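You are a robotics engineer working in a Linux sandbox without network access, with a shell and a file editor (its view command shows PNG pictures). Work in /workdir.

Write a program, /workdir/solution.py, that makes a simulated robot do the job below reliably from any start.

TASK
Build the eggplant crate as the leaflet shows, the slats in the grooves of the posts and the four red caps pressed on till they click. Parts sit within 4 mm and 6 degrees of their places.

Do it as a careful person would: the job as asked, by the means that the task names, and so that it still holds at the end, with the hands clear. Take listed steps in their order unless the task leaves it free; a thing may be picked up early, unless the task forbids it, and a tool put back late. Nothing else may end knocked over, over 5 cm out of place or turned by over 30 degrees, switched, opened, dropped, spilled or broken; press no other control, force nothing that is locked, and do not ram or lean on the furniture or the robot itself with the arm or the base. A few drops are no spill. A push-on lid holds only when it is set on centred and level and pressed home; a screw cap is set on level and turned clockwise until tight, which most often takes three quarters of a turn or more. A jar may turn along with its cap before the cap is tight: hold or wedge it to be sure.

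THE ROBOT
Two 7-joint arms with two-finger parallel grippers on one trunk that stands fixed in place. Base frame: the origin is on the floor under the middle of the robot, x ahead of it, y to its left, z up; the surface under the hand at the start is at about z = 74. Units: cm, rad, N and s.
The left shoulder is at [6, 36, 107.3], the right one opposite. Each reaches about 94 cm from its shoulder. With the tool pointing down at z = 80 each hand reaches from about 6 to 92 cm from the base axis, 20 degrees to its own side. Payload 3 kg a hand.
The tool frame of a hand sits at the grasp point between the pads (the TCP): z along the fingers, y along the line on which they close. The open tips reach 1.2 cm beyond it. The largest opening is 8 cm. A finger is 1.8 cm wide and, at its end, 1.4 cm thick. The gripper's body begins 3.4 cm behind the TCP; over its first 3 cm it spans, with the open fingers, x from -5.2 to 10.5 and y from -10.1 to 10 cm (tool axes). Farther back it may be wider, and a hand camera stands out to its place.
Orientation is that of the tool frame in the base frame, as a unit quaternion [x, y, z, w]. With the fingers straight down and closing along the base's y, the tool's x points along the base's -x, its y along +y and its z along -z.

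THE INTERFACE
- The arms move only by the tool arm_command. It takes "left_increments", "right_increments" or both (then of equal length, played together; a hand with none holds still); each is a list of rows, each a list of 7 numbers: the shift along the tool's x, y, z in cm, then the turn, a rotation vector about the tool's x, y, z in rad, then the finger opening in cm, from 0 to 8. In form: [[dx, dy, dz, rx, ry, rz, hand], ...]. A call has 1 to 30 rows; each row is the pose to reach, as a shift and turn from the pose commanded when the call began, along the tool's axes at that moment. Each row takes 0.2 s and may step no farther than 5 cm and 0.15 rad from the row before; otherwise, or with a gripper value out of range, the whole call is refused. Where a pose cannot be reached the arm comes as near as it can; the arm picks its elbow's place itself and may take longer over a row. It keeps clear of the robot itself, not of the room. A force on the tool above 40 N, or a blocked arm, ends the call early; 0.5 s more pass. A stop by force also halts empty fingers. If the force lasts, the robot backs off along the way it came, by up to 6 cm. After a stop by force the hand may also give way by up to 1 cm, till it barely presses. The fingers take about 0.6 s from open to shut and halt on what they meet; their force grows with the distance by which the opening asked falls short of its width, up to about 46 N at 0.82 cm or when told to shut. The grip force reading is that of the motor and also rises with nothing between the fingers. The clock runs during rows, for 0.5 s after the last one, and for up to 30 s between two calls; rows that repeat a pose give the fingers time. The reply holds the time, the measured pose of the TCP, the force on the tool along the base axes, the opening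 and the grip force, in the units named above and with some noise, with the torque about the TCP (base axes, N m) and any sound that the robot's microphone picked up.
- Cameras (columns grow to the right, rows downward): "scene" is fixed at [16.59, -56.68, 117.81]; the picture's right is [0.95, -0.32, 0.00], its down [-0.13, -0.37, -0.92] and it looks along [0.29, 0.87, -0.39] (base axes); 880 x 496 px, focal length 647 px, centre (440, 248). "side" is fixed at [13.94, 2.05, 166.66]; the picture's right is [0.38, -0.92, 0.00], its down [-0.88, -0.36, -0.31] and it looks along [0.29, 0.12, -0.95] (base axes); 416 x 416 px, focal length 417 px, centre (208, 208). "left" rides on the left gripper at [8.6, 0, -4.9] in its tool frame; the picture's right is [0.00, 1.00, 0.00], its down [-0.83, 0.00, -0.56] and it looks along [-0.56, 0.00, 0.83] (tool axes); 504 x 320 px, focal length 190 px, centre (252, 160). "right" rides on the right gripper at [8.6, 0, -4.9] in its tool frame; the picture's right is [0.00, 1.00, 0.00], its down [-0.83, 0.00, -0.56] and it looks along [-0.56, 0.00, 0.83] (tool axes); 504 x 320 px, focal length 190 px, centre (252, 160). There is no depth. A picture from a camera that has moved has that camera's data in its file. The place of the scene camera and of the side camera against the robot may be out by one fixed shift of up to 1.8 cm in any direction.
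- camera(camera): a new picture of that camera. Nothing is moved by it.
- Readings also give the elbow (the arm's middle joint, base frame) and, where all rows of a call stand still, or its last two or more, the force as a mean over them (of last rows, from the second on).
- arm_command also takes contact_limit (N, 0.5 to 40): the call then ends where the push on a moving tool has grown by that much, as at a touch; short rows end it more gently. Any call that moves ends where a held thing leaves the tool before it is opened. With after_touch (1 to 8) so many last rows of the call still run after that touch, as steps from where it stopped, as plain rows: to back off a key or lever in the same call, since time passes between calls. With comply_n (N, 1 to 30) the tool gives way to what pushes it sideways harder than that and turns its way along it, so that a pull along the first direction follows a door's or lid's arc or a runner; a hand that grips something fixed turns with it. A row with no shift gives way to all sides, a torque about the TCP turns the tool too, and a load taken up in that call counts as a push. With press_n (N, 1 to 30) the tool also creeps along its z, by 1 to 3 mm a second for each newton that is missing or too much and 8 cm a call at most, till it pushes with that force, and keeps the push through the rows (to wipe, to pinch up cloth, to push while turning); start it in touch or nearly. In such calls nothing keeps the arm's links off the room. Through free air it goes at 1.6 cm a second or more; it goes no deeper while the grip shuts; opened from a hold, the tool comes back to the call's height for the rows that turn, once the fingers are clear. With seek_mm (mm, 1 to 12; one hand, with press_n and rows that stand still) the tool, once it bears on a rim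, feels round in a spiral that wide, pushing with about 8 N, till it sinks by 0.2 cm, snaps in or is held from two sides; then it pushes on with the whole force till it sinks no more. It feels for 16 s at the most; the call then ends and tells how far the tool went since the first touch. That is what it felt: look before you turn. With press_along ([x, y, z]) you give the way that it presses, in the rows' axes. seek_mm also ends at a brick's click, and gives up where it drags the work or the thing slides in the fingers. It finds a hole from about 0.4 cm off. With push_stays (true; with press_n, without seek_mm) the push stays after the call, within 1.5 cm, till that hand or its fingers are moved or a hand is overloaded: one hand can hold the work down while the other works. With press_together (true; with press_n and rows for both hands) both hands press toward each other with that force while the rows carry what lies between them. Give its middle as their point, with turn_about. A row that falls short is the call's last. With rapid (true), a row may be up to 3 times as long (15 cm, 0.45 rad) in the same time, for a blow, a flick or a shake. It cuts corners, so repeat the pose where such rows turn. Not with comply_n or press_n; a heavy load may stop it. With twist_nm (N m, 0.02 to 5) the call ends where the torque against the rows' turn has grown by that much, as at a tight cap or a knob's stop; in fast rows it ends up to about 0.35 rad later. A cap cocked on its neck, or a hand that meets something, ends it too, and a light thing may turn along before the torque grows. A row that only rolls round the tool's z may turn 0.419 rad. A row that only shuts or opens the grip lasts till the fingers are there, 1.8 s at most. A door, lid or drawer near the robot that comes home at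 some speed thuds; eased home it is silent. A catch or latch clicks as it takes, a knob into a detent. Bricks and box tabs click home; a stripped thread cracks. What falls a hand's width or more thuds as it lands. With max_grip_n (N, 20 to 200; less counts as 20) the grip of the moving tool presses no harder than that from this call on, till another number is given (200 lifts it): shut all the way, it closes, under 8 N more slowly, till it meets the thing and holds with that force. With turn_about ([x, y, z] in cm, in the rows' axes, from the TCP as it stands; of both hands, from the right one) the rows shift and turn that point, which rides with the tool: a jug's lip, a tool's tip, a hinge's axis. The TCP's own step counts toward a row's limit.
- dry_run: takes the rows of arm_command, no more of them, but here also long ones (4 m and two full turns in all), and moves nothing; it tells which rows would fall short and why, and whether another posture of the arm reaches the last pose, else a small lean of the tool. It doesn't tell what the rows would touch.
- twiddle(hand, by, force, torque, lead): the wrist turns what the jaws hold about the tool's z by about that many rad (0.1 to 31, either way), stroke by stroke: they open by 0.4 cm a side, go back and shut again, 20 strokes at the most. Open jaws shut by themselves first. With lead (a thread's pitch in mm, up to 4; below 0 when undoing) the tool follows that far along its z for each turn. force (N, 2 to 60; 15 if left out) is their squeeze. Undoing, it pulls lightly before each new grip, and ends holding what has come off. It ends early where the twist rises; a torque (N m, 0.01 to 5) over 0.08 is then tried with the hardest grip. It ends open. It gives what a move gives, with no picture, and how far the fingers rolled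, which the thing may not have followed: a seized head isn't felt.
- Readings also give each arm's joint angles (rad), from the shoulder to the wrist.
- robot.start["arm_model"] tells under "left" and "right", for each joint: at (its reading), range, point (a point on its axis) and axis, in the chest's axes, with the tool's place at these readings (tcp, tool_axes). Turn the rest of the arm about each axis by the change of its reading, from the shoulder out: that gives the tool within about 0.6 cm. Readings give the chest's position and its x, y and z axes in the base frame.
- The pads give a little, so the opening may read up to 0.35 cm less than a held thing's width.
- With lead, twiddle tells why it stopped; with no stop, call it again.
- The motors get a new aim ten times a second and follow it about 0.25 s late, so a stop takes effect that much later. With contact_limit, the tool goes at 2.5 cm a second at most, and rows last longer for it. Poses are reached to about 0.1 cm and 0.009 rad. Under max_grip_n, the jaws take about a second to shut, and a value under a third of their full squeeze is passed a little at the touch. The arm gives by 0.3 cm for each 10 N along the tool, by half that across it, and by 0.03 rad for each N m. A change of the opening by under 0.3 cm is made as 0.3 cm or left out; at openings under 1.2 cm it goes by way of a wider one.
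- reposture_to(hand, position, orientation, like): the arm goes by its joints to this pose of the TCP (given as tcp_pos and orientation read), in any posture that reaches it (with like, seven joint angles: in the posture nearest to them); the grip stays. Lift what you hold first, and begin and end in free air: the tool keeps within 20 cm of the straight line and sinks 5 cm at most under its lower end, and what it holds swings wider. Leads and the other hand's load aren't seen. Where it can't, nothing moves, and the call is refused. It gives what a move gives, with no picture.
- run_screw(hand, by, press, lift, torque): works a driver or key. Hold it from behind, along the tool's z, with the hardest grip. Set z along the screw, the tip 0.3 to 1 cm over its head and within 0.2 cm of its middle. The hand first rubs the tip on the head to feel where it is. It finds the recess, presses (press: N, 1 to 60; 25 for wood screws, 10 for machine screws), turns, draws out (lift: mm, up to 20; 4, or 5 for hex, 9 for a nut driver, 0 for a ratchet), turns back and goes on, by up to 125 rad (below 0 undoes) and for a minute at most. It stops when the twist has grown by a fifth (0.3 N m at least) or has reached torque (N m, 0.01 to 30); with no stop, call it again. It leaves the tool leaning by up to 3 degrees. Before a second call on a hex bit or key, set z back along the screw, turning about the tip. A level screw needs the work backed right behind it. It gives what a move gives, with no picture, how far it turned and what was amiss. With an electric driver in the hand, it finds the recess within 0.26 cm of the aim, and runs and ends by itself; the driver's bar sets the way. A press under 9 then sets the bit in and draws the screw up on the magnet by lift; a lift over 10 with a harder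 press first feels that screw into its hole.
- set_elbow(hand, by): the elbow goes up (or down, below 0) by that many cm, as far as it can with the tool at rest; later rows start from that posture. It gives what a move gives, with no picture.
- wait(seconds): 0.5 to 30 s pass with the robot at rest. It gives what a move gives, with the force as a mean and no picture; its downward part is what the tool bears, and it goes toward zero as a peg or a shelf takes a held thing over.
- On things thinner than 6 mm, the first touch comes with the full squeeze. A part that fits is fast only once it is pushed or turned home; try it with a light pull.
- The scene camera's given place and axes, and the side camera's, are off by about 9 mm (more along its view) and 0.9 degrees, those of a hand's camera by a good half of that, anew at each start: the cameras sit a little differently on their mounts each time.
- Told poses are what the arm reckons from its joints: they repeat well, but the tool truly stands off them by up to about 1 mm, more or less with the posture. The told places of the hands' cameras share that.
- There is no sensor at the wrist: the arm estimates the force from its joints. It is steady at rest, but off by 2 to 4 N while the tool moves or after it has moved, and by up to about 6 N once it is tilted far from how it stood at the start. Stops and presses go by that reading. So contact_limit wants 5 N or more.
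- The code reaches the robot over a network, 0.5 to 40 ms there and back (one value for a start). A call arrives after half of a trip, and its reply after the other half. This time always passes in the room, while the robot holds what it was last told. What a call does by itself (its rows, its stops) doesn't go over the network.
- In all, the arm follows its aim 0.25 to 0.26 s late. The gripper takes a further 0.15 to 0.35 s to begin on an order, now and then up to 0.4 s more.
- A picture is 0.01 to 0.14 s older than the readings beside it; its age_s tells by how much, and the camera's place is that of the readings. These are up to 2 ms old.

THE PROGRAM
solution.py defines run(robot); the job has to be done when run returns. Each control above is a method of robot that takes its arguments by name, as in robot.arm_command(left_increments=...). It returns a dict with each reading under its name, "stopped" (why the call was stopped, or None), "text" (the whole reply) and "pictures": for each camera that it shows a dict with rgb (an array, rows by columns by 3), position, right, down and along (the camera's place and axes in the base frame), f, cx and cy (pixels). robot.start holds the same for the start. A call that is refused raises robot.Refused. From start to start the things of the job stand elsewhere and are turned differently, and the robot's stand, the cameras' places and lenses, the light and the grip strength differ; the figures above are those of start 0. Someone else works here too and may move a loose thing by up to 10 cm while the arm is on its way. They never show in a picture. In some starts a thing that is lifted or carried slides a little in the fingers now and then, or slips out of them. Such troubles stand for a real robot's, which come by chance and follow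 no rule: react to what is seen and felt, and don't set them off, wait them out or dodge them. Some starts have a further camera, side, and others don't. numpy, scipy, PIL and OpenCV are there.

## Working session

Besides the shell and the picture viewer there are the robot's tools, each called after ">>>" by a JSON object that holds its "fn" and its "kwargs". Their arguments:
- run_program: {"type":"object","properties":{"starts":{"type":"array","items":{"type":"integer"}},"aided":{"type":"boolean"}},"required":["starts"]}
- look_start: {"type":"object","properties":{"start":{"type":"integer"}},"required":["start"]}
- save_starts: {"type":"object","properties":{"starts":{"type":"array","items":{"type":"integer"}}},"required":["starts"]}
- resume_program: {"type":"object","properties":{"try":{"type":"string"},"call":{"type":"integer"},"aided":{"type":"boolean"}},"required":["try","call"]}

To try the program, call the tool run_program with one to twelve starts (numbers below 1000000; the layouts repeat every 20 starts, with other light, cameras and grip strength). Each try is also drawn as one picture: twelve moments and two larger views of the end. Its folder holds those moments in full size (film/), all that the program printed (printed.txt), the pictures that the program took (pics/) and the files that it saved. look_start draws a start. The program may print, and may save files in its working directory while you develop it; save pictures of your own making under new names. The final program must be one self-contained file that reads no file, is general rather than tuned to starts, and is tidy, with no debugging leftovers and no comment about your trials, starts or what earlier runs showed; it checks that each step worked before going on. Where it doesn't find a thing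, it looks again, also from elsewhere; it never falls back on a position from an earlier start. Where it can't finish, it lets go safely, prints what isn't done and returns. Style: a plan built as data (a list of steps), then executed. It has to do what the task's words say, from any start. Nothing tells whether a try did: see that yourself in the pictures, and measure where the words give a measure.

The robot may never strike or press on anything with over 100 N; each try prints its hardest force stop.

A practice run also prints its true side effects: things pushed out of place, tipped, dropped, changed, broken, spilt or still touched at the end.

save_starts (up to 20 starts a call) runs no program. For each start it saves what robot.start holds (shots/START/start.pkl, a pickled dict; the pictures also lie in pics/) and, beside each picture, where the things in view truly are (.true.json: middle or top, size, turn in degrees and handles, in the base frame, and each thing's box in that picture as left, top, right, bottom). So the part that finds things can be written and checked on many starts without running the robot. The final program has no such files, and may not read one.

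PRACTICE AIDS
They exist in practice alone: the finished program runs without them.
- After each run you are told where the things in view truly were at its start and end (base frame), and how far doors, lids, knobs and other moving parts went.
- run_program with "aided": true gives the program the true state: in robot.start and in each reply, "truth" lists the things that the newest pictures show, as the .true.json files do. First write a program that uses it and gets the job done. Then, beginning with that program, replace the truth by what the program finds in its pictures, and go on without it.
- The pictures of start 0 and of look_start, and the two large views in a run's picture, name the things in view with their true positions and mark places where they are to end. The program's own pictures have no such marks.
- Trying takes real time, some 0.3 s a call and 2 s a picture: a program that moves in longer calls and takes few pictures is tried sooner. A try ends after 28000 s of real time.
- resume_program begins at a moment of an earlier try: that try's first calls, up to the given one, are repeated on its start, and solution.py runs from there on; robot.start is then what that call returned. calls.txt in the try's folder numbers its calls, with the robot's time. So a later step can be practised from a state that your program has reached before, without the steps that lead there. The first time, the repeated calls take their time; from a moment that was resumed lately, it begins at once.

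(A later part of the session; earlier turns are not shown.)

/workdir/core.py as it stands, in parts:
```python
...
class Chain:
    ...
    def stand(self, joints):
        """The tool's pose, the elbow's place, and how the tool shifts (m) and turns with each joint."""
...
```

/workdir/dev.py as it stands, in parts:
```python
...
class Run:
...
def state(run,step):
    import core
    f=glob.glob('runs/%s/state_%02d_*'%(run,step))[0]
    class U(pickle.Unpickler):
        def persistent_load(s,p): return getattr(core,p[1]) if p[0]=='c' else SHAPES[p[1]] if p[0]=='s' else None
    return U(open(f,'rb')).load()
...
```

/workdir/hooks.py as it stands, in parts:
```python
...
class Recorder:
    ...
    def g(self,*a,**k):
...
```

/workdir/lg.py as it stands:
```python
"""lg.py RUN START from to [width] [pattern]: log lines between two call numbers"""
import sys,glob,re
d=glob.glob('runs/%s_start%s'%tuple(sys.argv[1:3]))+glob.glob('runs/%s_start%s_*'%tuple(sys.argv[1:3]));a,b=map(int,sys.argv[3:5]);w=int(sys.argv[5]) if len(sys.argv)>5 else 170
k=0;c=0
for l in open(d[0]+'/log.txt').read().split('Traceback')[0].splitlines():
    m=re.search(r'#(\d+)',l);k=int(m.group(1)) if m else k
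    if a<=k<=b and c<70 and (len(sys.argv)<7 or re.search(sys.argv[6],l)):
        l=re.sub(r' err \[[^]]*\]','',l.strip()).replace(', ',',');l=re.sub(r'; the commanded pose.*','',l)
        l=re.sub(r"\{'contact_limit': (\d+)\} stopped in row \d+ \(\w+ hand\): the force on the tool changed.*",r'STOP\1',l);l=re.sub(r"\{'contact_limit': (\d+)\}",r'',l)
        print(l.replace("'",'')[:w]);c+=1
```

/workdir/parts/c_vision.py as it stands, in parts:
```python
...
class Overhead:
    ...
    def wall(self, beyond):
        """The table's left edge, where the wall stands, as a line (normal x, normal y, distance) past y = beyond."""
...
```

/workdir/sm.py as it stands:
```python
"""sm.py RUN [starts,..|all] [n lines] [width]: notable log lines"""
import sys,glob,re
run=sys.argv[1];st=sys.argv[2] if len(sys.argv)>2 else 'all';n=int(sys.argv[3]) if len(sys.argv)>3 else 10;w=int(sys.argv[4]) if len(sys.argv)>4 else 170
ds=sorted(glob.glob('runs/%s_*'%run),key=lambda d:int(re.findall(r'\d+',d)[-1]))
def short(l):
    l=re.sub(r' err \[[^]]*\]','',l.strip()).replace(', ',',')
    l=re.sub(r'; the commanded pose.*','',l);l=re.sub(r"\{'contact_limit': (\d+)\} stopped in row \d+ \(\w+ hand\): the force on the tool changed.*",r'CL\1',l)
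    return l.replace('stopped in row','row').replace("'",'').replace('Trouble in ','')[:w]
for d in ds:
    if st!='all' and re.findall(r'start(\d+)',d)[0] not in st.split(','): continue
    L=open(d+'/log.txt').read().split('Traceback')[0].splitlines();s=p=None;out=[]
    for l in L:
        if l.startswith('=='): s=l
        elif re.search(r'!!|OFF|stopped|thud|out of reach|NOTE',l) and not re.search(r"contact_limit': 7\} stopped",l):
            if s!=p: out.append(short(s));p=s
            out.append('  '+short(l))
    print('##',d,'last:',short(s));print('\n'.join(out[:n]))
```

>>> {"fn": "run_program", "kwargs": {"starts": [7,14,17,18,19,41,45,46,48,49,50,51], "aided": true}}

```text
start 7: the program ran to its end; ended at 859 s after 451 calls; force stops 0; side effects: none; picture: runs/018_start7/film.png
truly, at the start (base frame, cm): crate floor middle [52.2, 19.3, 75.6], turned 178.0 degrees; corner post middle [36.5, 23.8, 80.1], turned -90.0 degrees; corner post middle [36.5, 18.4, 80.1], turned 0.0 degrees; corner post middle [36.5, 13.0, 80.1], turned -90.0 degrees; corner post middle [36.5, 7.6, 80.1], turned -180.0 degrees; long slat middle [43.8, 42.2, 77.0], turned -1.0 degrees; short slat middle [51.4, -2.0, 77.0], turned -2.0 degrees; long slat middle [43.7, 38.8, 77.0], turned -1.0 degrees; short slat middle [51.3, -5.4, 77.0], turned -2.0 degrees; long slat middle [43.7, 35.4, 77.0], turned -1.0 degrees; short slat middle [51.2, -8.8, 77.0], turned -2.0 degrees; long slat middle [43.6, 32.0, 77.0], turned -1.0 degrees; short slat middle [51.1, -12.2, 77.0], turned -2.0 degrees; divider middle [51.0, -15.6, 78.9], turned -2.0 degrees; corner cap middle [32.4, 48.1, 74.8], turned -174.0 degrees; corner cap middle [30.6, 34.7, 74.8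], turned -12.0 degrees
truly, at the end (base frame, cm): crate floor middle [52.3, 19.2, 75.6], turned 178.0 degrees; corner post middle [43.0, 25.7, 80.0], turned -92.0 degrees; corner post middle [62.0, 25.1, 80.0], turned 179.0 degrees; corner post middle [42.6, 13.4, 80.0], turned -2.0 degrees; corner post middle [61.6, 12.7, 80.0], turned 88.0 degrees; long slat middle [52.5, 25.3, 78.0], turned -2.0 degrees; short slat middle [42.8, 19.6, 78.0], turned -92.0 degrees; long slat middle [52.1, 13.0, 78.0], turned -2.0 degrees; short slat middle [61.8, 18.9, 78.0], turned -92.0 degrees; long slat middle [52.5, 25.4, 82.4], turned -2.0 degrees; short slat middle [42.8, 19.5, 82.4], turned -92.0 degrees; long slat middle [52.0, 13.0, 82.4], turned -2.0 degrees; short slat middle [61.8, 18.9, 82.4], turned -92.0 degrees; divider middle [52.3, 19.2, 79.9], turned 88.0 degrees; corner cap middle [62.0, 25.1, 85.6], turned 179.0 degrees; corner cap middle [61.6, 12.7, 85.6], turned -2.0 degrees
time 956

start 14: the program ran to its end; ended at 866 s after 443 calls; force stops 0; side effects: none; picture: runs/018_start14/film.png
truly, at the start (base frame, cm): crate floor middle [63.6, 16.4, 75.6], turned -87.0 degrees; corner post middle [50.8, 23.4, 80.1], turned -91.0 degrees; corner post middle [50.8, 18.0, 80.1], turned -1.0 degrees; corner post middle [50.7, 12.6, 80.1], turned -91.0 degrees; corner post middle [50.6, 7.2, 80.1], turned 179.0 degrees; long slat middle [58.3, 41.3, 77.0], turned 1.0 degrees; short slat middle [60.8, -4.3, 77.0], turned 19.0 degrees; long slat middle [58.4, 37.9, 77.0], turned 1.0 degrees; short slat middle [61.9, -7.5, 77.0], turned 19.0 degrees; long slat middle [58.4, 34.5, 77.0], turned 1.0 degrees; short slat middle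 [63.0, -10.7, 77.0], turned 19.0 degrees; long slat middle [58.5, 31.1, 77.0], turned 1.0 degrees; short slat middle [64.1, -13.9, 77.0], turned 19.0 degrees; divider middle [65.2, -17.2, 78.9], turned 19.0 degrees; corner cap middle [43.9, 32.6, 74.8], turned 151.0 degrees; corner cap middle [41.8, 24.3, 75.1], turned -118.0 degrees
truly, at the end (base frame, cm): crate floor middle [63.7, 16.4, 75.6], turned -87.0 degrees; corner post middle [57.1, 25.6, 80.0], turned -87.0 degrees; corner post middle [57.9, 6.6, 80.0], turned 2.0 degrees; corner post middle [70.3, 7.2, 80.0], turned 93.0 degrees; corner post middle [69.5, 26.2, 80.0], turned -177.0 degrees; long slat middle [57.5, 16.0, 78.0], turned -87.0 degrees; short slat middle [63.3, 25.9, 78.0], turned -178.0 degrees; long slat middle [69.9, 16.7, 78.0], turned -87.0 degrees; short slat middle [64.2, 6.9, 78.0], turned 3.0 degrees; long slat middle [69.9, 16.7, 82.4], turned -87.0 degrees; short slat middle [63.2, 25.9, 82.4], turned -177.0 degrees; long slat middle [57.5, 16.1, 82.4], turned -87.0 degrees; short slat middle [64.2, 6.9, 82.4], turned 3.0 degrees; divider middle [63.7, 16.4, 79.9], turned -177.0 degrees; corner cap middle [69.5, 26.2, 85.6], turned -177.0 degrees; corner cap middle [57.9, 6.6, 85.6], turned -88.0 degrees
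Mishap: the cap slipped out of the fingers
time 1064

start 17: the program ran to its end; ended at 792 s after 421 calls; force stops 0; side effects: none; picture: runs/018_start17/film.png
truly, at the start (base frame, cm): crate floor middle [58.9, 15.5, 75.6], turned -92.0 degrees; corner post middle [46.5, 23.8, 80.1], turned -90.0 degrees; corner post middle [46.5, 18.4, 80.1], turned 0.0 degrees; corner post middle [46.5, 13.0, 80.1], turned -90.0 degrees; corner post middle [46.5, 7.6, 80.1], turned -180.0 degrees; long slat middle [55.8, 44.3, 77.0], turned 3.0 degrees; short slat middle [58.7, -0.8, 77.0], turned -10.0 degrees; long slat middle [55.9, 40.9, 77.0], turned 3.0 degrees; short slat middle [58.1, -4.2, 77.0], turned -10.0 degrees; long slat middle [56.1, 37.5, 77.0], turned 3.0 degrees; short slat middle [57.5, -7.5, 77.0], turned -10.0 degrees; long slat middle [56.2, 34.1, 77.0], turned 3.0 degrees; short slat middle [56.9, -10.8, 77.0], turned -10.0 degrees; divider middle [56.3, -14.2, 78.9], turned -10.0 degrees; corner cap middle [38.7, 31.5, 74.8], turned 159.0 degrees; corner cap middle [39.5, 43.1, 74.8], turned 138.0 degrees
truly, at the end (base frame, cm): crate floor middle [58.9, 15.4, 75.6], turned -92.0 degrees; corner post middle [53.0, 25.1, 80.0], turned -92.0 degrees; corner post middle [52.3, 6.1, 80.0], turned -2.0 degrees; corner post middle [65.5, 24.6, 80.0], turned 178.0 degrees; corner post middle [64.7, 5.7, 80.0], turned 88.0 degrees; long slat middle [52.7, 15.5, 82.4], turned -92.0 degrees; short slat middle [58.6, 5.9, 78.0], turned -2.0 degrees; long slat middle [65.1, 15.1, 82.4], turned -92.0 degrees; short slat middle [59.3, 24.9, 78.0], turned -3.0 degrees; long slat middle [52.7, 15.5, 78.0], turned -92.0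 degrees; short slat middle [58.6, 5.9, 82.4], turned -2.0 degrees; long slat middle [65.1, 15.1, 78.0], turned -92.0 degrees; short slat middle [59.3, 24.8, 82.4], turned -2.0 degrees; divider middle [58.9, 15.4, 79.9], turned -2.0 degrees; corner cap middle [52.3, 6.1, 85.6], turned 177.0 degrees; corner cap middle [65.5, 24.6, 85.6], turned 179.0 degrees
time 947

start 18: the program ran to its end; ended at 1035 s after 567 calls; force stops 0; side effects: cr long1 on the floor; picture: runs/018_start18/film.png
truly, at the start (base frame, cm): crate floor middle [66.0, 19.1, 75.6], turned -94.0 degrees; corner post middle [52.6, 29.1, 80.1], turned -96.0 degrees; corner post middle [52.1, 23.7, 80.1], turned -6.0 degrees; corner post middle [51.5, 18.3, 80.1], turned -96.0 degrees; corner post middle [51.0, 13.0, 80.1], turned 174.0 degrees; long slat middle [60.2, 50.7, 77.0], turned -6.0 degrees; short slat middle [50.5, 1.7, 77.0], turned 27.0 degrees; long slat middle [59.9, 47.3, 77.0], turned -6.0 degrees; short slat middle [52.1, -1.3, 77.0], turned 27.0 degrees; long slat middle [59.5, 44.0, 77.0], turned -6.0 degrees; short slat middle [53.6, -4.4, 77.0], turned 27.0 degrees; long slat middle [59.2, 40.6, 77.0], turned -6.0 degrees; short slat middle [55.1, -7.4, 77.0], turned 27.0 degrees; divider middle [56.6, -10.4, 78.9], turned 27.0 degrees; corner cap middle [46.2, 31.2, 75.2], turned -60.0 degrees; corner cap middle [44.7, 22.6, 75.2], turned -28.0 degrees
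truly, at the end (base frame, cm): crate floor middle [66.0, 18.9, 75.6], turned -93.0 degrees; corner post middle [60.4, 28.7, 80.0], turned -93.0 degrees; corner post middle [59.2, 9.7, 80.0], turned -3.0 degrees; corner post middle [72.7, 28.0, 80.0], turned 177.0 degrees; corner post middle [71.6, 9.0, 80.0], turned 87.0 degrees; long slat middle [60.2, 50.7, 77.0], turned -6.0 degrees; short slat middle [50.5, 1.7, 77.0], turned 27.0 degrees; long slat middle [43.9, 43.8, 0.3], turned 122.0 degrees; short slat middle [52.1, -1.3, 77.0], turned 27.0 degrees; long slat middle [59.5, 44.0, 77.0], turned -6.0 degrees; short slat middle [53.6, -4.4, 77.0], turned 27.0 degrees; long slat middle [59.2, 40.6, 77.0], turned -6.0 degrees; short slat middle [55.1, -7.4, 77.0], turned 27.0 degrees; divider middle [56.6, -10.4, 78.9], turned 27.0 degrees; corner cap middle [46.2, 31.2, 75.2], turned -60.0 degrees; corner cap middle [44.7, 22.6, 75.2], turned -28.0 degrees
Mishap: the left elbow cannot swing round
Mishap: no long slat can be brought to its place
Mishap: no long slat can be brought to its place
Mishap: no long slat can be brought to its place
Mishap: no long slat can be brought to its place
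Mishap: no long slat can be brought to its place
Mishap: no long slat can be brought to its place
Mishap: no long slat can be brought to its place
Mishap: no long slat can be brought to its place
Mishap: no long slat can be brought to its place
Not done: long slat, long slat, short slat, short slat, long slat, long slat, short slat, short slat, divider, cap, cap, cap, cap
time 965

start 19: the program ran to its end; ended at 773 s after 400 calls; force stops 0; side effects: none; picture: runs/018_start19/film.png
truly, at the start (base frame, cm): crate floor middle [59.5, 15.0, 75.6], turned -88.0 degrees; corner post middle [46.5, 23.8, 80.1], turned -90.0 degrees; corner post middle [46.5, 18.4, 80.1], turned 0.0 degrees; corner post middle [46.5, 13.0, 80.1], turned -90.0 degrees; corner post middle [46.5, 7.6, 80.1], turned -180.0 degrees; long slat middle [53.2, 41.9, 77.0], turned -5.0 degrees; short slat middle [54.0, -4.7, 77.0], turned 0.0 degrees; long slat middle [52.9, 38.5, 77.0], turned -5.0 degrees; short slat middle [53.9, -8.1, 77.0], turned 0.0 degrees; long slat middle [52.6, 35.1, 77.0], turned -5.0 degrees; short slat middle [53.9, -11.5, 77.0], turned 0.0 degrees; long slat middle [52.3, 31.7, 77.0], turned -5.0 degrees; short slat middle [53.9, -14.9, 77.0], turned 0.0 degrees; divider middle [53.9, -18.3, 78.9], turned 0.0 degrees; corner cap middle [39.3, 28.8, 74.8], turned 166.0 degrees; corner cap middle [42.1, -4.6, 74.8], turned 127.0 degrees
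truly, at the end (base frame, cm): crate floor middle [59.6, 15.1, 75.6], turned -88.0 degrees; corner post middle [66.1, 5.7, 80.0], turned 92.0 degrees; corner post middle [53.6, 5.4, 80.0], turned 2.0 degrees; corner post middle [53.1, 24.4, 80.0], turned -88.0 degrees; corner post middle [65.5, 24.7, 80.0], turned -178.0 degrees; long slat middle [53.3, 14.8, 78.0], turned -88.0 degrees; short slat middle [59.3, 24.6, 78.0], turned 1.0 degrees; long slat middle [65.8, 15.2, 78.0], turned -88.0 degrees; short slat middle [59.9, 5.6, 78.0], turned 2.0 degrees; long slat middle [65.8, 15.2, 82.4], turned -88.0 degrees; short slat middle [59.3, 24.5, 82.4], turned 1.0 degrees; long slat middle [53.3, 14.8, 82.4], turned -89.0 degrees; short slat middle [59.9, 5.6, 82.4], turned 1.0 degrees; divider middle [59.6, 15.1, 79.9], turned 2.0 degrees; corner cap middle [53.1, 24.4, 85.6], turned -178.0 degrees; corner cap middle [65.5, 24.7, 85.6], turned 92.0 degrees
time 910

start 41: the program ran to its end; ended at 238 s after 133 calls; force stops 0; side effects: none; picture: runs/018_start41/film.png
truly, at the start (base frame, cm): crate floor middle [51.1, 14.4, 75.6], turned -89.0 degrees; corner post middle [38.2, 23.8, 80.1], turned -96.0 degrees; corner post middle [37.6, 18.4, 80.1], turned -6.0 degrees; corner post middle [37.1, 13.0, 80.1], turned -96.0 degrees; corner post middle [36.5, 7.7, 80.1], turned 174.0 degrees; long slat middle [47.9, 45.3, 77.0], turned 11.0 degrees; short slat middle [46.8, -1.6, 77.0], turned -4.0 degrees; long slat middle [48.5, 41.9, 77.0], turned 11.0 degrees; short slat middle [46.5, -5.0, 77.0], turned -4.0 degrees; long slat middle [49.2, 38.6, 77.0], turned 11.0 degrees; short slat middle [46.3, -8.3, 77.0], turned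 -4.0 degrees; long slat middle [49.8, 35.3, 77.0], turned 11.0 degrees; short slat middle [46.0, -11.7, 77.0], turned -4.0 degrees; divider middle [45.8, -15.1, 78.9], turned -4.0 degrees; corner cap middle [33.7, 32.8, 74.8], turned 101.0 degrees; corner cap middle [29.5, 19.9, 75.2], turned -40.0 degrees
truly, at the end (base frame, cm): crate floor middle [51.1, 14.4, 75.6], turned -89.0 degrees; corner post middle [38.2, 23.8, 80.1], turned -96.0 degrees; corner post middle [37.6, 18.4, 80.1], turned -6.0 degrees; corner post middle [37.1, 13.0, 80.1], turned -96.0 degrees; corner post middle [36.5, 7.7, 80.1], turned 174.0 degrees; long slat middle [47.9, 45.3, 77.0], turned 11.0 degrees; short slat middle [46.8, -1.6, 77.0], turned -4.0 degrees; long slat middle [48.5, 41.9, 77.0], turned 11.0 degrees; short slat middle [46.5, -5.0, 77.0], turned -4.0 degrees; long slat middle [49.2, 38.6, 77.0], turned 11.0 degrees; short slat middle [46.3, -8.3, 77.0], turned -4.0 degrees; long slat middle [49.8, 35.3, 77.0], turned 11.0 degrees; short slat middle [46.0, -11.7, 77.0], turned -4.0 degrees; divider middle [45.8, -15.1, 78.9], turned -4.0 degrees; corner cap middle [33.7, 32.8, 74.8], turned 101.0 degrees; corner cap middle [29.5, 19.9, 75.2], turned -40.0 degrees
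Mishap: the left hand stopped on its way
Mishap: the left hand stopped on its way
Mishap: the left hand stopped on its way
Mishap: the left hand stopped on its way
Mishap: the left hand stopped on its way
Mishap: the left hand stopped on its way
Mishap: the left hand stopped on its way
Mishap: the left hand stopped on its way
Mishap: the left hand stopped on its way
Mishap: the left hand stopped on its way
Not done: post, post, post, post, long slat, long slat, short slat, short slat, long slat, long slat, short slat, short slat, divider, cap, cap, cap, cap
time 253

start 45: the program ran to its end; ended at 1486 s after 804 calls; force stops 0; side effects: none; picture: runs/018_start45/film.png
truly, at the start (base frame, cm): crate floor middle [53.1, 20.0, 75.6], turned -88.0 degrees; corner post middle [40.2, 28.4, 80.1], turned -90.0 degrees; corner post middle [40.2, 23.0, 80.1], turned 0.0 degrees; corner post middle [40.3, 17.6, 80.1], turned -90.0 degrees; corner post middle [40.3, 12.2, 80.1], turned -180.0 degrees; long slat middle [51.1, 50.0, 77.0], turned 8.0 degrees; short slat middle [54.3, 4.7, 77.0], turned 1.0 degrees; long slat middle [51.6, 46.6, 77.0], turned 8.0 degrees; short slat middle [54.4, 1.3, 77.0], turned 1.0 degrees; long slat middle [52.0, 43.2, 77.0], turned 8.0 degrees; short slat middle [54.4, -2.1, 77.0], turned 1.0 degrees; long slat middle [52.5, 39.9, 77.0], turned 8.0 degrees; short slat middle [54.5, -5.5, 77.0], turned 1.0 degrees; divider middle [54.5, -8.9, 78.9], turned 1.0 degrees; corner cap middle [32.7, 22.6, 75.2], turned 94.0 degrees; corner cap middle [38.2, 48.7, 74.8], turned -164.0 degrees
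truly, at the end (base frame, cm): crate floor middle [52.9, 19.9, 75.6], turned -88.0 degrees; corner post middle [59.4, 10.6, 80.0], turned 92.0 degrees; corner post middle [47.0, 10.2, 80.0], turned 2.0 degrees; corner post middle [46.4, 29.2, 80.0], turned -88.0 degrees; corner post middle [58.8, 29.6, 80.0], turned -179.0 degrees; long slat middle [59.0, 20.0, 82.4], turned -88.0 degrees; short slat middle [52.6, 29.4, 78.0], turned 2.0 degrees; long slat middle [46.7, 19.8, 82.4], turned -88.0 degrees; short slat middle [53.3, 10.4, 78.0], turned 2.0 degrees; long slat middle [59.1, 20.0, 78.0], turned -88.0 degrees; short slat middle [53.3, 10.5, 82.4], turned -178.0 degrees; long slat middle [46.7, 19.7, 78.0], turned -88.0 degrees; short slat middle [52.6, 29.4, 82.4], turned -178.0 degrees; divider middle [52.8, 19.9, 79.9], turned 2.0 degrees; corner cap middle [47.0, 10.2, 85.6], turned 92.0 degrees; corner cap middle [38.2, 48.7, 74.8], turned -164.0 degrees
Mishap: the short slat does not sit right
Mishap: the cap does not go in
Mishap: the cap does not go in
Mishap: the cap is not where it was
Mishap: the left hand has no free way
Mishap: the left hand has no free way
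Mishap: the left hand has no free way
Mishap: the left hand has no free way
Mishap: the left hand has no free way
Mishap: the left hand has no free way
Not done: cap
time 1478

start 46: the program ran to its end; ended at 308 s after 157 calls; force stops 0; side effects: none; picture: runs/018_start46/film.png
truly, at the start (base frame, cm): crate floor middle [53.4, 14.6, 75.6], turned -84.0 degrees; corner post middle [38.0, 23.9, 80.1], turned -93.0 degrees; corner post middle [37.7, 18.5, 80.1], turned -3.0 degrees; corner post middle [37.5, 13.1, 80.1], turned -93.0 degrees; corner post middle [37.2, 7.7, 80.1], turned 177.0 degrees; long slat middle [50.8, 44.9, 77.0], turned -8.0 degrees; short slat middle [48.3, -4.7, 77.0], turned 25.0 degrees; long slat middle [50.3, 41.5, 77.0], turned -8.0 degrees; short slat middle [49.7, -7.7, 77.0], turned 25.0 degrees; long slat middle [49.9, 38.2, 77.0], turned -8.0 degrees; short slat middle [51.2, -10.8, 77.0], turned 25.0 degrees; long slat middle [49.4, 34.8, 77.0], turned -8.0 degrees; short slat middle [52.6, -13.9, 77.0], turned 25.0 degrees; divider middle [54.1, -17.0, 78.9], turned 25.0 degrees; corner cap middle [33.6, 36.0, 74.8], turned 34.0 degrees; corner cap middle [29.1, 14.7, 75.1], turned -6.0 degrees
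truly, at the end (base frame, cm): crate floor middle [53.4, 14.6, 75.6], turned -84.0 degrees; corner post middle [38.0, 23.9, 80.1], turned -91.0 degrees; corner post middle [37.9, 18.5, 80.1], turned -1.0 degrees; corner post middle [37.9, 13.2, 80.1], turned -85.0 degrees; corner post middle [32.7, 5.0, 76.4], turned -1.0 degrees; long slat middle [50.8, 44.9, 77.0], turned -8.0 degrees; short slat middle [48.3, -4.7, 77.0], turned 25.0 degrees; long slat middle [50.3, 41.5, 77.0], turned -8.0 degrees; short slat middle [49.7, -7.7, 77.0], turned 25.0 degrees; long slat middle [49.9, 38.2, 77.0], turned -8.0 degrees; short slat middle [51.2, -10.8, 77.0], turned 25.0 degrees; long slat middle [49.4, 34.8, 77.0], turned -8.0 degrees; short slat middle [52.6, -13.9, 77.0], turned 25.0 degrees; divider middle [54.1, -17.0, 78.9], turned 25.0 degrees; corner cap middle [33.6, 36.0, 74.8], turned 34.0 degrees; corner cap middle [29.1, 14.6, 75.1], turned -7.0 degrees
Mishap: the post does not go in
Mishap: the post rack is not where it was
Mishap: the post rack is not where it was
Mishap: the post rack is not where it was
Mishap: the post rack is not where it was
Mishap: the post rack is not where it was
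Mishap: the post rack is not where it was
Mishap: the post rack is not where it was
Mishap: the post rack is not where it was
Mishap: the post rack is not where it was
Not done: post, post, post, post, long slat, long slat, short slat, short slat, long slat, long slat, short slat, short slat, divider, cap, cap, cap, cap
time 489

start 48: the program ran to its end; ended at 795 s after 410 calls; force stops 0; side effects: none; picture: runs/018_start48/film.png
truly, at the start (base frame, cm): crate floor middle [72.6, 14.5, 75.6], turned -88.0 degrees; corner post middle [56.0, 23.9, 80.1], turned -94.0 degrees; corner post middle [55.6, 18.6, 80.1], turned -4.0 degrees; corner post middle [55.3, 13.2, 80.1], turned -94.0 degrees; corner post middle [55.0, 7.8, 80.1], turned 176.0 degrees; long slat middle [65.8, 41.4, 77.0], turned 1.0 degrees; short slat middle [74.8, -0.6, 77.0], turned -7.0 degrees; long slat middle [65.9, 38.0, 77.0], turned 1.0 degrees; short slat middle [74.4, -4.0, 77.0], turned -7.0 degrees; long slat middle [65.9, 34.6, 77.0], turned 1.0 degrees; short slat middle [74.0, -7.4, 77.0], turned -7.0 degrees; long slat middle [66.0, 31.2, 77.0], turned 1.0 degrees; short slat middle [73.6, -10.8, 77.0], turned -7.0 degrees; divider middle [73.2, -14.1, 78.9], turned -7.0 degrees; corner cap middle [76.6, 48.4, 74.8], turned -167.0 degrees; corner cap middle [50.5, 6.9, 75.2], turned 98.0 degrees
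truly, at the end (base frame, cm): crate floor middle [72.6, 14.6, 75.6], turned -88.0 degrees; corner post middle [66.1, 23.8, 80.0], turned -88.0 degrees; corner post middle [66.8, 4.8, 80.0], turned 2.0 degrees; corner post middle [78.5, 24.3, 80.0], turned -178.0 degrees; corner post middle [79.2, 5.3, 80.0], turned 92.0 degrees; long slat middle [66.4, 14.3, 78.0], turned -88.0 degrees; short slat middle [73.0, 5.1, 78.0], turned 2.0 degrees; long slat middle [78.8, 14.7, 78.0], turned -88.0 degrees; short slat middle [72.3, 24.0, 78.0], turned 2.0 degrees; long slat middle [78.8, 14.8, 82.4], turned -88.0 degrees; short slat middle [73.1, 5.0, 82.4], turned 2.0 degrees; long slat middle [66.4, 14.3, 82.4], turned -88.0 degrees; short slat middle [72.3, 24.0, 82.4], turned 2.0 degrees; divider middle [72.6, 14.6, 79.9], turned 2.0 degrees; corner cap middle [66.1, 23.8, 85.6], turned -178.0 degrees; corner cap middle [66.8, 4.8, 85.6], turned 91.0 degrees
time 908

start 49: the program ran to its end; ended at 842 s after 428 calls; force stops 0; side effects: none; picture: runs/018_start49/film.png
truly, at the start (base frame, cm): crate floor middle [69.6, 24.8, 75.6], turned -97.0 degrees; corner post middle [52.1, 33.5, 80.1], turned -90.0 degrees; corner post middle [52.2, 28.1, 80.1], turned 0.0 degrees; corner post middle [52.2, 22.7, 80.1], turned -90.0 degrees; corner post middle [52.3, 17.3, 80.1], turned -180.0 degrees; long slat middle [60.0, 55.5, 77.0], turned 7.0 degrees; short slat middle [56.7, 9.7, 77.0], turned 0.0 degrees; long slat middle [60.4, 52.1, 77.0], turned 7.0 degrees; short slat middle [56.7, 6.3, 77.0], turned 0.0 degrees; long slat middle [60.8, 48.7, 77.0], turned 7.0 degrees; short slat middle [56.7, 2.9, 77.0], turned 0.0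 degrees; long slat middle [61.2, 45.4, 77.0], turned 7.0 degrees; short slat middle [56.7, -0.5, 77.0], turned 0.0 degrees; divider middle [56.7, -3.9, 78.9], turned 0.0 degrees; corner cap middle [44.6, 46.4, 74.8], turned 55.0 degrees; corner cap middle [45.1, 32.4, 75.2], turned 38.0 degrees
truly, at the end (base frame, cm): crate floor middle [69.9, 24.8, 75.6], turned -98.0 degrees; corner post middle [74.8, 14.5, 80.0], turned 82.0 degrees; corner post middle [62.5, 16.1, 80.0], turned -8.0 degrees; corner post middle [65.0, 35.0, 80.0], turned -97.0 degrees; corner post middle [77.3, 33.4, 80.0], turned 172.0 degrees; long slat middle [76.1, 23.9, 82.4], turned -98.0 degrees; short slat middle [71.3, 34.2, 78.0], turned -7.0 degrees; long slat middle [63.8, 25.6, 82.4], turned -98.0 degrees; short slat middle [68.7, 15.3, 78.0], turned -8.0 degrees; long slat middle [63.8, 25.7, 78.0], turned 82.0 degrees; short slat middle [68.7, 15.3, 82.4], turned -8.0 degrees; long slat middle [76.1, 23.9, 78.0], turned -98.0 degrees; short slat middle [71.2, 34.2, 82.4], turned -7.0 degrees; divider middle [69.8, 24.8, 79.9], turned -7.0 degrees; corner cap middle [77.3, 33.4, 85.6], turned 82.0 degrees; corner cap middle [62.5, 16.1, 85.6], turned 83.0 degrees
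time 970

start 50: the program ran to its end; ended at 1222 s after 657 calls; force stops 1, the hardest at 40 N; side effects: none; picture: runs/018_start50/film.png
truly, at the start (base frame, cm): crate floor middle [49.2, 14.4, 75.6], turned -86.0 degrees; corner post middle [36.8, 23.3, 80.1], turned -90.0 degrees; corner post middle [36.8, 17.9, 80.1], turned 0.0 degrees; corner post middle [36.8, 12.5, 80.1], turned -90.0 degrees; corner post middle [36.8, 7.1, 80.1], turned 180.0 degrees; long slat middle [46.6, 46.6, 77.0], turned 9.0 degrees; short slat middle [52.2, -3.5, 77.0], turned 32.0 degrees; long slat middle [47.2, 43.2, 77.0], turned 9.0 degrees; short slat middle [54.0, -6.4, 77.0], turned 32.0 degrees; long slat middle [47.7, 39.8, 77.0], turned 9.0 degrees; short slat middle [55.8, -9.3, 77.0], turned 32.0 degrees; long slat middle [48.2, 36.5, 77.0], turned 9.0 degrees; short slat middle [57.6, -12.2, 77.0], turned 32.0 degrees; divider middle [59.3, -15.1, 78.9], turned 32.0 degrees; corner cap middle [26.8, 13.7, 75.0], turned 45.0 degrees; corner cap middle [33.6, 43.1, 74.8], turned 85.0 degrees
truly, at the end (base frame, cm): crate floor middle [49.1, 14.2, 75.6], turned -86.0 degrees; corner post middle [42.3, 23.3, 80.0], turned -86.0 degrees; corner post middle [43.5, 4.3, 80.0], turned 3.0 degrees; corner post middle [55.9, 5.1, 80.0], turned 94.0 degrees; corner post middle [54.7, 24.1, 80.0], turned -176.0 degrees; long slat middle [55.3, 14.6, 82.4], turned -86.0 degrees; short slat middle [48.5, 23.6, 78.0], turned -176.0 degrees; long slat middle [42.9, 13.8, 82.4], turned -86.0 degrees; short slat middle [49.7, 4.7, 78.0], turned 4.0 degrees; long slat middle [55.3, 14.5, 78.0], turned -86.0 degrees; short slat middle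 [49.7, 4.7, 82.4], turned 3.0 degrees; long slat middle [42.9, 13.7, 78.0], turned -86.0 degrees; short slat middle [48.5, 23.7, 82.4], turned 4.0 degrees; divider middle [49.1, 14.2, 79.9], turned 3.0 degrees; corner cap middle [43.5, 4.3, 85.6], turned 93.0 degrees; corner cap middle [55.9, 5.1, 85.6], turned -176.0 degrees
Mishap: the cap did not click
time 1310

start 51: the program ran to its end; ended at 1119 s after 537 calls; force stops 0; side effects: none; picture: runs/018_start51/film.png
truly, at the start (base frame, cm): crate floor middle [68.2, 20.1, 75.6], turned -98.0 degrees; corner post middle [54.2, 27.0, 80.1], turned -88.0 degrees; corner post middle [54.4, 21.6, 80.1], turned 2.0 degrees; corner post middle [54.6, 16.2, 80.1], turned -88.0 degrees; corner post middle [54.7, 10.8, 80.1], turned -178.0 degrees; long slat middle [64.9, 48.3, 77.0], turned 20.0 degrees; short slat middle [66.6, 0.9, 77.0], turned 20.0 degrees; long slat middle [66.0, 45.1, 77.0], turned 20.0 degrees; short slat middle [67.7, -2.3, 77.0], turned 20.0 degrees; long slat middle [67.2, 41.9, 77.0], turned 20.0 degrees; short slat middle [68.9, -5.4, 77.0], turned 20.0 degrees; long slat middle [68.3, 38.7, 77.0], turned 20.0 degrees; short slat middle [70.1, -8.6, 77.0], turned 20.0 degrees; divider middle [71.3, -11.8, 78.9], turned 20.0 degrees; corner cap middle [49.8, -5.4, 74.8], turned 35.0 degrees; corner cap middle [50.1, 33.8, 74.8], turned 18.0 degrees
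truly, at the end (base frame, cm): crate floor middle [68.1, 19.7, 75.6], turned -98.0 degrees; corner post middle [63.3, 29.9, 80.0], turned -98.0 degrees; corner post middle [72.9, 9.4, 80.0], turned 82.0 degrees; corner post middle [60.6, 11.1, 80.0], turned -8.0 degrees; corner post middle [75.6, 28.2, 80.0], turned 172.0 degrees; long slat middle [74.2, 18.7, 82.4], turned -98.0 degrees; short slat middle [66.7, 10.2, 78.0], turned -8.0 degrees; long slat middle [74.2, 18.9, 78.0], turned -98.0 degrees; short slat middle [69.5, 29.1, 78.0], turned 172.0 degrees; long slat middle [61.9, 20.5, 78.0], turned 82.0 degrees; short slat middle [69.0, -5.5, 77.0], turned 21.0 degrees; long slat middle [67.6, 35.6, 75.5], turned 23.0 degrees; short slat middle [70.1, -8.6, 77.0], turned 21.0 degrees; divider middle [71.3, -11.9, 78.9], turned 21.0 degrees; corner cap middle [49.8, -5.4, 74.8], turned 35.0 degrees; corner cap middle [50.1, 33.8, 74.8], turned 18.0 degrees
Mishap: the long slat slipped out of the fingers
Mishap: no long slat can be brought to its place
Mishap: no long slat can be brought to its place
Mishap: no long slat can be brought to its place
Mishap: no long slat can be brought to its place
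Mishap: no long slat can be brought to its place
Mishap: no long slat can be brought to its place
Mishap: no long slat can be brought to its place
Mishap: no long slat can be brought to its place
Mishap: no long slat can be brought to its place
Not done: long slat, short slat, short slat, divider, cap, cap, cap, cap
time 1144
```

```bash
cd /workdir && python sm.py 018 41,18 14 230; python lg.py 018 41 40 48 200 '^ +#|choose'
```

```text
## runs/018_start18 last: == clear_hands #564 t 961
== fit_part (long slat,-1,0) #129 t 307
  #150 l (72.16 18.49 89.71|-93.2 29.9 -0.1) w 0.7 F [1.6,-0.1,-0.1] ey 35  left hand out of reach,approached as far as the arm can: row 3 (row 3: the arm would meet the other arm; short by 0.2 cm and 0.14 rad)
  #151 l (72.15 18.48 89.71|-93.2 29.9 -0.1) w 0.7 F [1.7,0.0,-0.1] ey 35 {contact_limit: 7} left hand out of reach,approached as far as the arm can: row 1 (row 1: the arm would meet the other arm; short by 0.3 cm and 0.14 rad)
  #152 l (72.15 18.48 89.71|-93.2 29.9 -0.1) w 0.7 F [1.7,0.0,-0.1] ey 35  left hand out of reach,approached as far as the arm can: row 1 (row 1: the arm would meet the other arm; short by 0.4 cm and 0.07 rad)
  !! fit_part the left elbow cannot swing round
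== recover #155 t 354
  #166 r (23.38 19.94 93.32|30.4 -26.1 -2.9) w 8.0 F [-0.2,-0.8,-0.8] ey -22  right hand out of reach,approached as far as the arm can: row 21 (row 21: the arm would meet the other arm; short by 2.7 cm and 0.035 rad)
  #172 l (39.43 46.48 83.66|-90.5 37.7 -0.1) w 1.9 F [2.66,-0.64,-2.33] ey 38  heard: thud,thud
== take_stock #172 t 388
  truth #180 OFF long slat [43.9,43.8,0.3] d[4.4,-2.7,-75.9] tilt 90
  NOTE stock: missing [] astray [(long slat,[67.9,19.5,75.6],91)]
== take_stock #270 t 549
  NOTE stock: missing [] astray [(long slat,[67.9,19.5,75.5],95)]
== fit_part (long slat,-1,0) #301 t 582
## runs/018_start41 last: == clear_hands #133 t 253
== fit_part (post,-1,-1) #49 t 128
  NOTE   choose 8.4 table w3.1   cap (29.50 19.78 74.42|50.6 -5.6 -8.7) at [29,20,76,-126,34,-37] put [64,7,76,-120,38,-22] open 4.4 24.1s
  #57 l (35.11 26.39 95.30|-42.8 -1.2 17.0) w 4.41 F [-1.0,-0.5,0.3] ey 43  the left forearm leant on something,up to 87 N | row 13 (left hand): the arm was blocked (forearm on something outside)
  !! fit_part the left hand stopped on its way
== take_stock #57 t 162
  #58 l (35.10 26.52 95.65|-43.1 -0.9 17.2) w 4.41 F [0.0,-1.0,-0.5] ey 42  the left forearm leant on something,up to 66 N | row 2 (left hand): the arm was blocked
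  #102 l (32.20 20.22 87.89|23.9 11.6 -2.4) w 8.01 F [1.3,-0.2,-1.2] ey 43  the left forearm leant on something,up to 19 N | row 7 (left hand): the arm was blocked (forearm on something outside)
  !! take_stock the left hand stopped on its way
  !! recover the left hand stopped on its way
== take_stock #102 t 207
  #103 l (31.96 20.28 88.02|23.7 11.7 -1.9) w 8.01 F [0.1,-0.6,-1.1] ey 42  the left forearm leant on something,up to 43 N | row 2 (left hand): the arm was blocked (forearm on something outside)
  #104 l (31.89 20.26 88.85|23.6 11.6 -1.7) w 8.01 F [0.9,-1.1,-0.5] ey 42  the left forearm leant on something,up to 68 N | row 2 (left hand): the arm was blocked (forearm on something outside)
  !! take_stock the left hand stopped on its way
  !! recover the left hand stopped on its way
#46 r (44.77 -18.19 86.94|70.3 -20.2 -0.3) w 8.01 F [-1.34,0.84,-0.5] ey -55
```

```bash
cd /workdir && python lg.py 018 41 47 58 260 | head -20; python - <<'E'
from dev import *
r=Run('018_start41')
for k in range(49,59):
    n,kw,rep=r.tape[k-1]
    print(k,n,rep.get('left_joint angles'),rep.get('left_elbow'),rep.get('left_tcp_pos'))
print(r.tape[56][2]['text'][:700])
E
```

```text
fit #47 short rack 6 v3 (46.17 -8.45 74.01|-4.3 0.0 -0.0) d [0.00 0.00 0.00|-0.0 0.0 0.0] sup 0.88 4248 lens [-0.02 -0.11 0.90|0.2 0.1 0.2]
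fit #47 floor 1 v3 (51.01 14.31 73.99|91.2 0.1 -0.0) d [-0.00 0.00 -0.00|-0.0 -0.0 0.0] sup 0.87 1792 lens [-0.02 -0.11 0.90|0.2 0.1 0.2]
#49 r (41.97 -42.02 106.00|49.9 -10.2 -0.1) w 8.01 F [-0.2,0.48,0.81] ey -64
== fit_part (post,-1,-1) #49 t 128
NOTE   choose 8.4 table w3.1   cap (29.50 19.78 74.42|50.6 -5.6 -8.7) at [29,20,76,-126,34,-37] put [64,7,76,-120,38,-22] open 4.4 24.1s
#50 l (41.98 33.97 104.01|0.0 0.0 0.1) w 4.41 F [0.45,-0.2,-0.36] ey 37
#57 l (35.11 26.39 95.30|-42.8 -1.2 17.0) w 4.41 F [-1.0,-0.5,0.3] ey 43  the left forearm leant on something,up to 87 N | stopped in row 13 (left hand): the arm was blocked (forearm on something outside)
!! Trouble in fit_part the left hand stopped on its way
== recover #57 t 162
== take_stock #57 t 162
#58 l (35.10 26.52 95.65|-43.1 -0.9 17.2) w 4.41 F [0.0,-1.0,-0.5] ey 42  the left forearm leant on something,up to 66 N | stopped in row 2 (left hand): the arm was blocked
49 arm_command [0.058, -0.55, -0.002, 2.693, -0.002, 1.0, 0.059] [-3.49, 36.6, 138.5] [41.99, 33.96, 104.02]
50 arm_command [0.058, -0.55, -0.002, 2.693, -0.002, 1.0, 0.058] [-3.49, 36.6, 138.5] [41.98, 33.97, 104.01]
51 reposture_to [0.234, -0.559, -0.173, 2.691, -0.11, 1.005, 0.147] [-3.29, 39.6, 138.41] [41.98, 33.97, 104.02]
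52 reposture_to [0.347, -0.574, -0.284, 2.69, -0.182, 1.014, 0.204] [-3.08, 41.81, 138.09] [41.97, 33.99, 104.04]
53 reposture_to [0.29, -0.565, -0.232, 2.693, -0.147, 1.007, 0.173] [-3.21, 40.69, 138.3] [41.97, 34.11, 103.96]
54 reposture_to [0.286, -0.572, -0.227, 2.691, -0.148, 1.014, 0.175] [-3.39, 40.69, 138.21] [41.89, 34.13, 104.25]
55 reposture_to [0.34, -0.59, -0.276, 2.688, -0.188, 1.025, 0.208] [-3.6, 41.8, 138.0] [41.92, 34.1, 104.64]
56 reposture_to [0.278, -0.586, -0.216, 2.693, -0.152, 1.021, 0.175] [-3.89, 40.7, 138.1] [41.78, 34.24, 104.61]
57 arm_command [0.494, -0.641, -0.115, 3.032, -0.548, 0.696, 0.07] [-4.41, 42.7, 137.48] [35.11, 26.39, 95.3]
58 arm_command [0.449, -0.653, -0.052, 3.032, -0.49, 0.703, 0.023] [-5.19, 41.9, 137.39] [35.1, 26.52, 95.65]
clock: 116.8
left_tcp_pos: [35.11, 26.39, 95.3]
left_orientation: [0.359, 0.921, 0.134, 0.064]
left_ft_force: [-1.0, -0.5, 0.3]
left_wrist_torque: [0.01, -0.03, -0.1]
left_grip_width: 4.41
left_gripper_force: 0.1
left_joint angles: [0.494, -0.641, -0.115, 3.032, -0.548, 0.696, 0.07]
left_elbow: [-4.41, 42.7, 137.48]
right_tcp_pos: [42.0, -42.04, 105.97]
right_orientation: [-0.42, 0.903, 0.037, 0.081]
right_ft_force: [-0.4, -0.3, -0.3]
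right_wrist_torque: [-0.04, -0.16, 0.02]
right_grip_width: 8.01
right_gripper_force: 0.0
right_joint angles: [-2.147, 1.276, 2.115, 2.632, -0.906, 1.391, -0.312]
right_elbow: [-3.91, -64.21, 120.61]
left joints allow a turn about the tool's z of: [4.189, -1.92]
```

View /workdir/runs/018_start41/film.png

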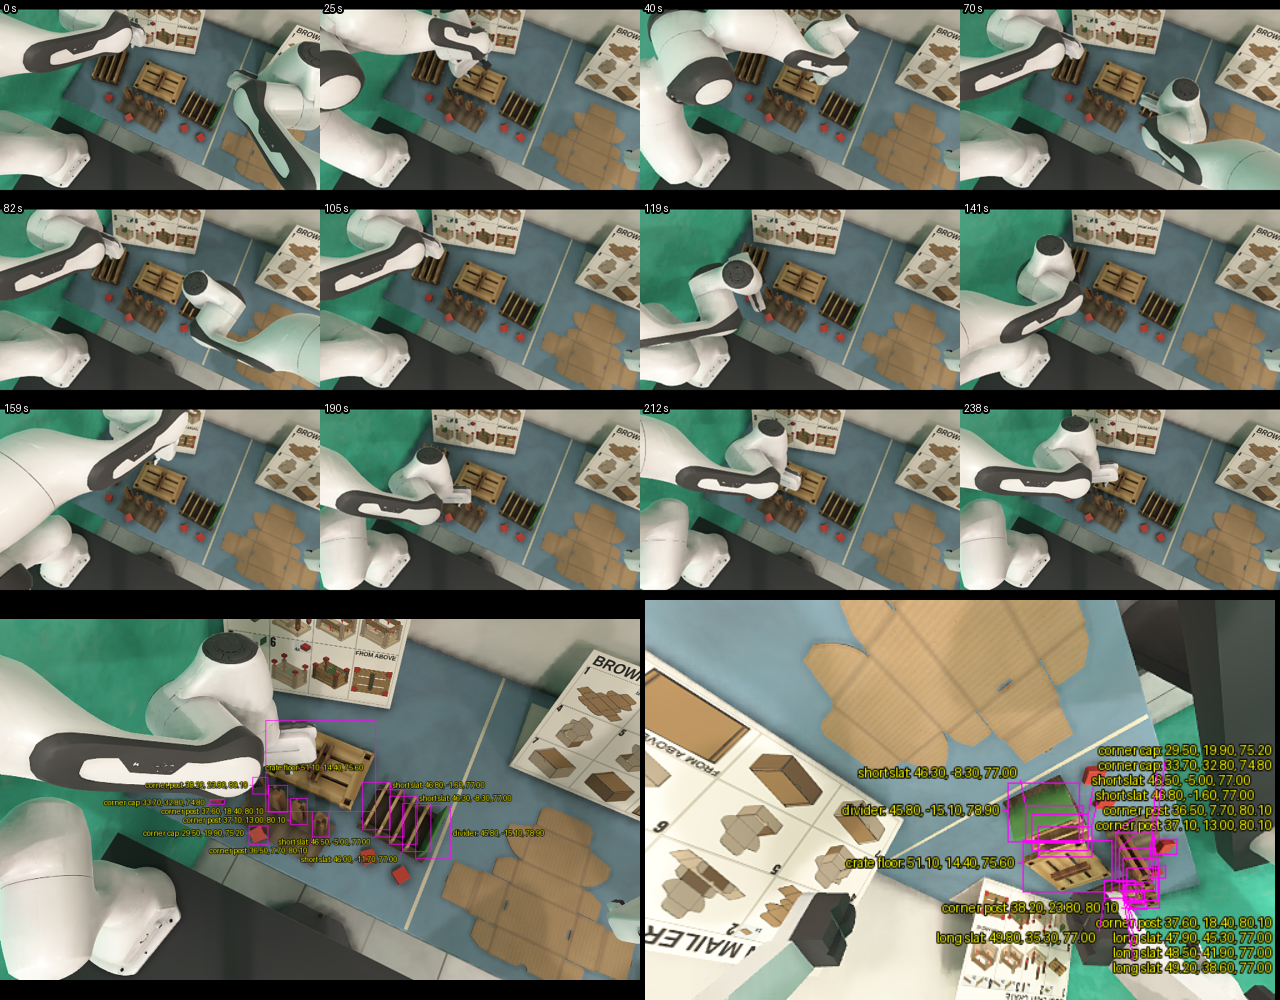

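```bash
cd /workdir && python - <<'E' 2>&1 | head -60
from dev import *
j=state('018_start41',1);print(j.wall)
r=Run('018_start41')
for k in range(51,57):
    n,kw,rep=r.tape[k-1];q=np.array(kw['like']);e=j.left.chain.stand(q)[1]
    print(k,q.round(2),e.round(1),'gap %.1f'%(j.wall[2]-e[:2]@j.wall[:2]),'|',[l for l in rep['text'].split('\n') if not l.startswith(('left_','right_','chest','clock','left joints','right joints','truth'))][:3])
import re
for d in sorted(glob.glob('runs/01[78]_*')):
    r=Run(d[5:]);w=[s for s in r.snaps.values()][-1]['wall']
    E=np.array([rep['left_elbow'] for n,kw,rep in r.tape if 'left_elbow' in rep]);g=w[2]-E[:,:2]@w[:2]
    L=[k for k,(n,kw,rep) in enumerate(r.tape) if 'leant' in rep.get('text','')]
    print(d[5:],w.round(3),'min gap %.1f'%g.min(),E[g.argmin()],'leant',len(L),'reposture',sum(n=='reposture_to' for n,_,_ in r.tape))
E
```

```text
[-1.66533454e-16  1.00000000e+00  5.30334792e+01]
51 [ 0.25 -0.56 -0.18  2.69 -0.12  1.    0.15] [ -3.2  39.9 138.4] gap 13.2 | []
52 [ 0.43 -0.59 -0.36  2.69 -0.23  1.02  0.25] [ -2.8  43.3 137.9] gap 9.8 | ['the left forearm leant on something, up to 34 N', 'stops so far: 1', 'stopped (left hand): the arm was blocked (forearm on something outside); the commanded pose is now the measured one']
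53 [ 0.61 -0.63 -0.53  2.68 -0.35  1.05  0.35] [ -2.3  46.9 137. ] gap 6.2 | ['the left forearm leant on something, up to 25 N', 'stops so far: 2', 'stopped (left hand): the arm was blocked (forearm on something outside); the commanded pose is now the measured one']
54 [ 0.78 -0.7  -0.69  2.67 -0.48  1.1   0.45] [ -1.4  50.7 135.5] gap 2.3 | ['the left forearm leant on something, up to 47 N', 'stops so far: 3', 'stopped (left hand): the arm was blocked (forearm on something outside); the commanded pose is now the measured one']
55 [ 0.94 -0.8  -0.83  2.65 -0.61  1.18  0.56] [ -0.2  54.8 133.3] gap -1.8 | ['the left forearm leant on something, up to 51 N', 'stops so far: 4', 'stopped (left hand): the arm was blocked (forearm on something outside); the commanded pose is now the measured one']
56 [ 1.09 -0.93 -0.93  2.64 -0.74  1.27  0.67] [  1.4  58.9 130.1] gap -5.9 | ['the left forearm leant on something, up to 28 N', 'stops so far: 5', 'stopped (left hand): the arm was blocked; the commanded pose is now the measured one']
017_start0 [-0.     1.    53.234] min gap 16.1 [ 22.6   37.11 135.4 ] leant 0 reposture 28
017_start14 [-0.     1.    53.106] min gap 14.8 [ 30.4   38.3  128.91] leant 0 reposture 10
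017_start7 [-1.000e-02  1.000e+00  5.257e+01] min gap 15.0 [ -3.4  37.5 138.5] leant 0 reposture 18
018_start14 [-0.     1.    53.113] min gap 15.6 [ 34.09  37.51 123.89] leant 0 reposture 22
018_start17 [-0.     1.    53.135] min gap 14.8 [ 31.2   38.32 127.92] leant 0 reposture 20
018_start18 [-0.     1.    58.114] min gap 13.9 [ 31.9   44.22 125.31] leant 0 reposture 29
018_start19 [-0.     1.    53.189] min gap 16.0 [ 30.5   37.2  128.79] leant 0 reposture 16
018_start41 [-0.     1.    53.033] min gap 10.0 [  5.8   43.   139.19] leant 26 reposture 32
018_start45 [-0.     1.    58.107] min gap 18.2 [  8.9   39.9  139.59] leant 0 reposture 26
018_start46 [-0.     1.    53.549] min gap 16.6 [ -2.6   36.99 138.82] leant 0 reposture 6
018_start48 [-0.    1.   53.14] min gap 14.5 [ 32.69  38.68 125.91] leant 0 reposture 8
018_start49 [-0.    1.   63.14] min gap 16.2 [  1.11  46.9  137.69] leant 0 reposture 8
018_start50 [-0.     1.    53.127] min gap 14.3 [ 22.81  38.8  135.1 ] leant 0 reposture 38
018_start51 [-0.     1.    58.052] min gap 14.0 [ 25.29  44.01 132.5 ] leant 0 reposture 16
018_start7 [-1.0000e-02  1.0000e+00  5.2575e+01] min gap 14.8 [ 22.59  38.01 135.29] leant 0 reposture 16
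```

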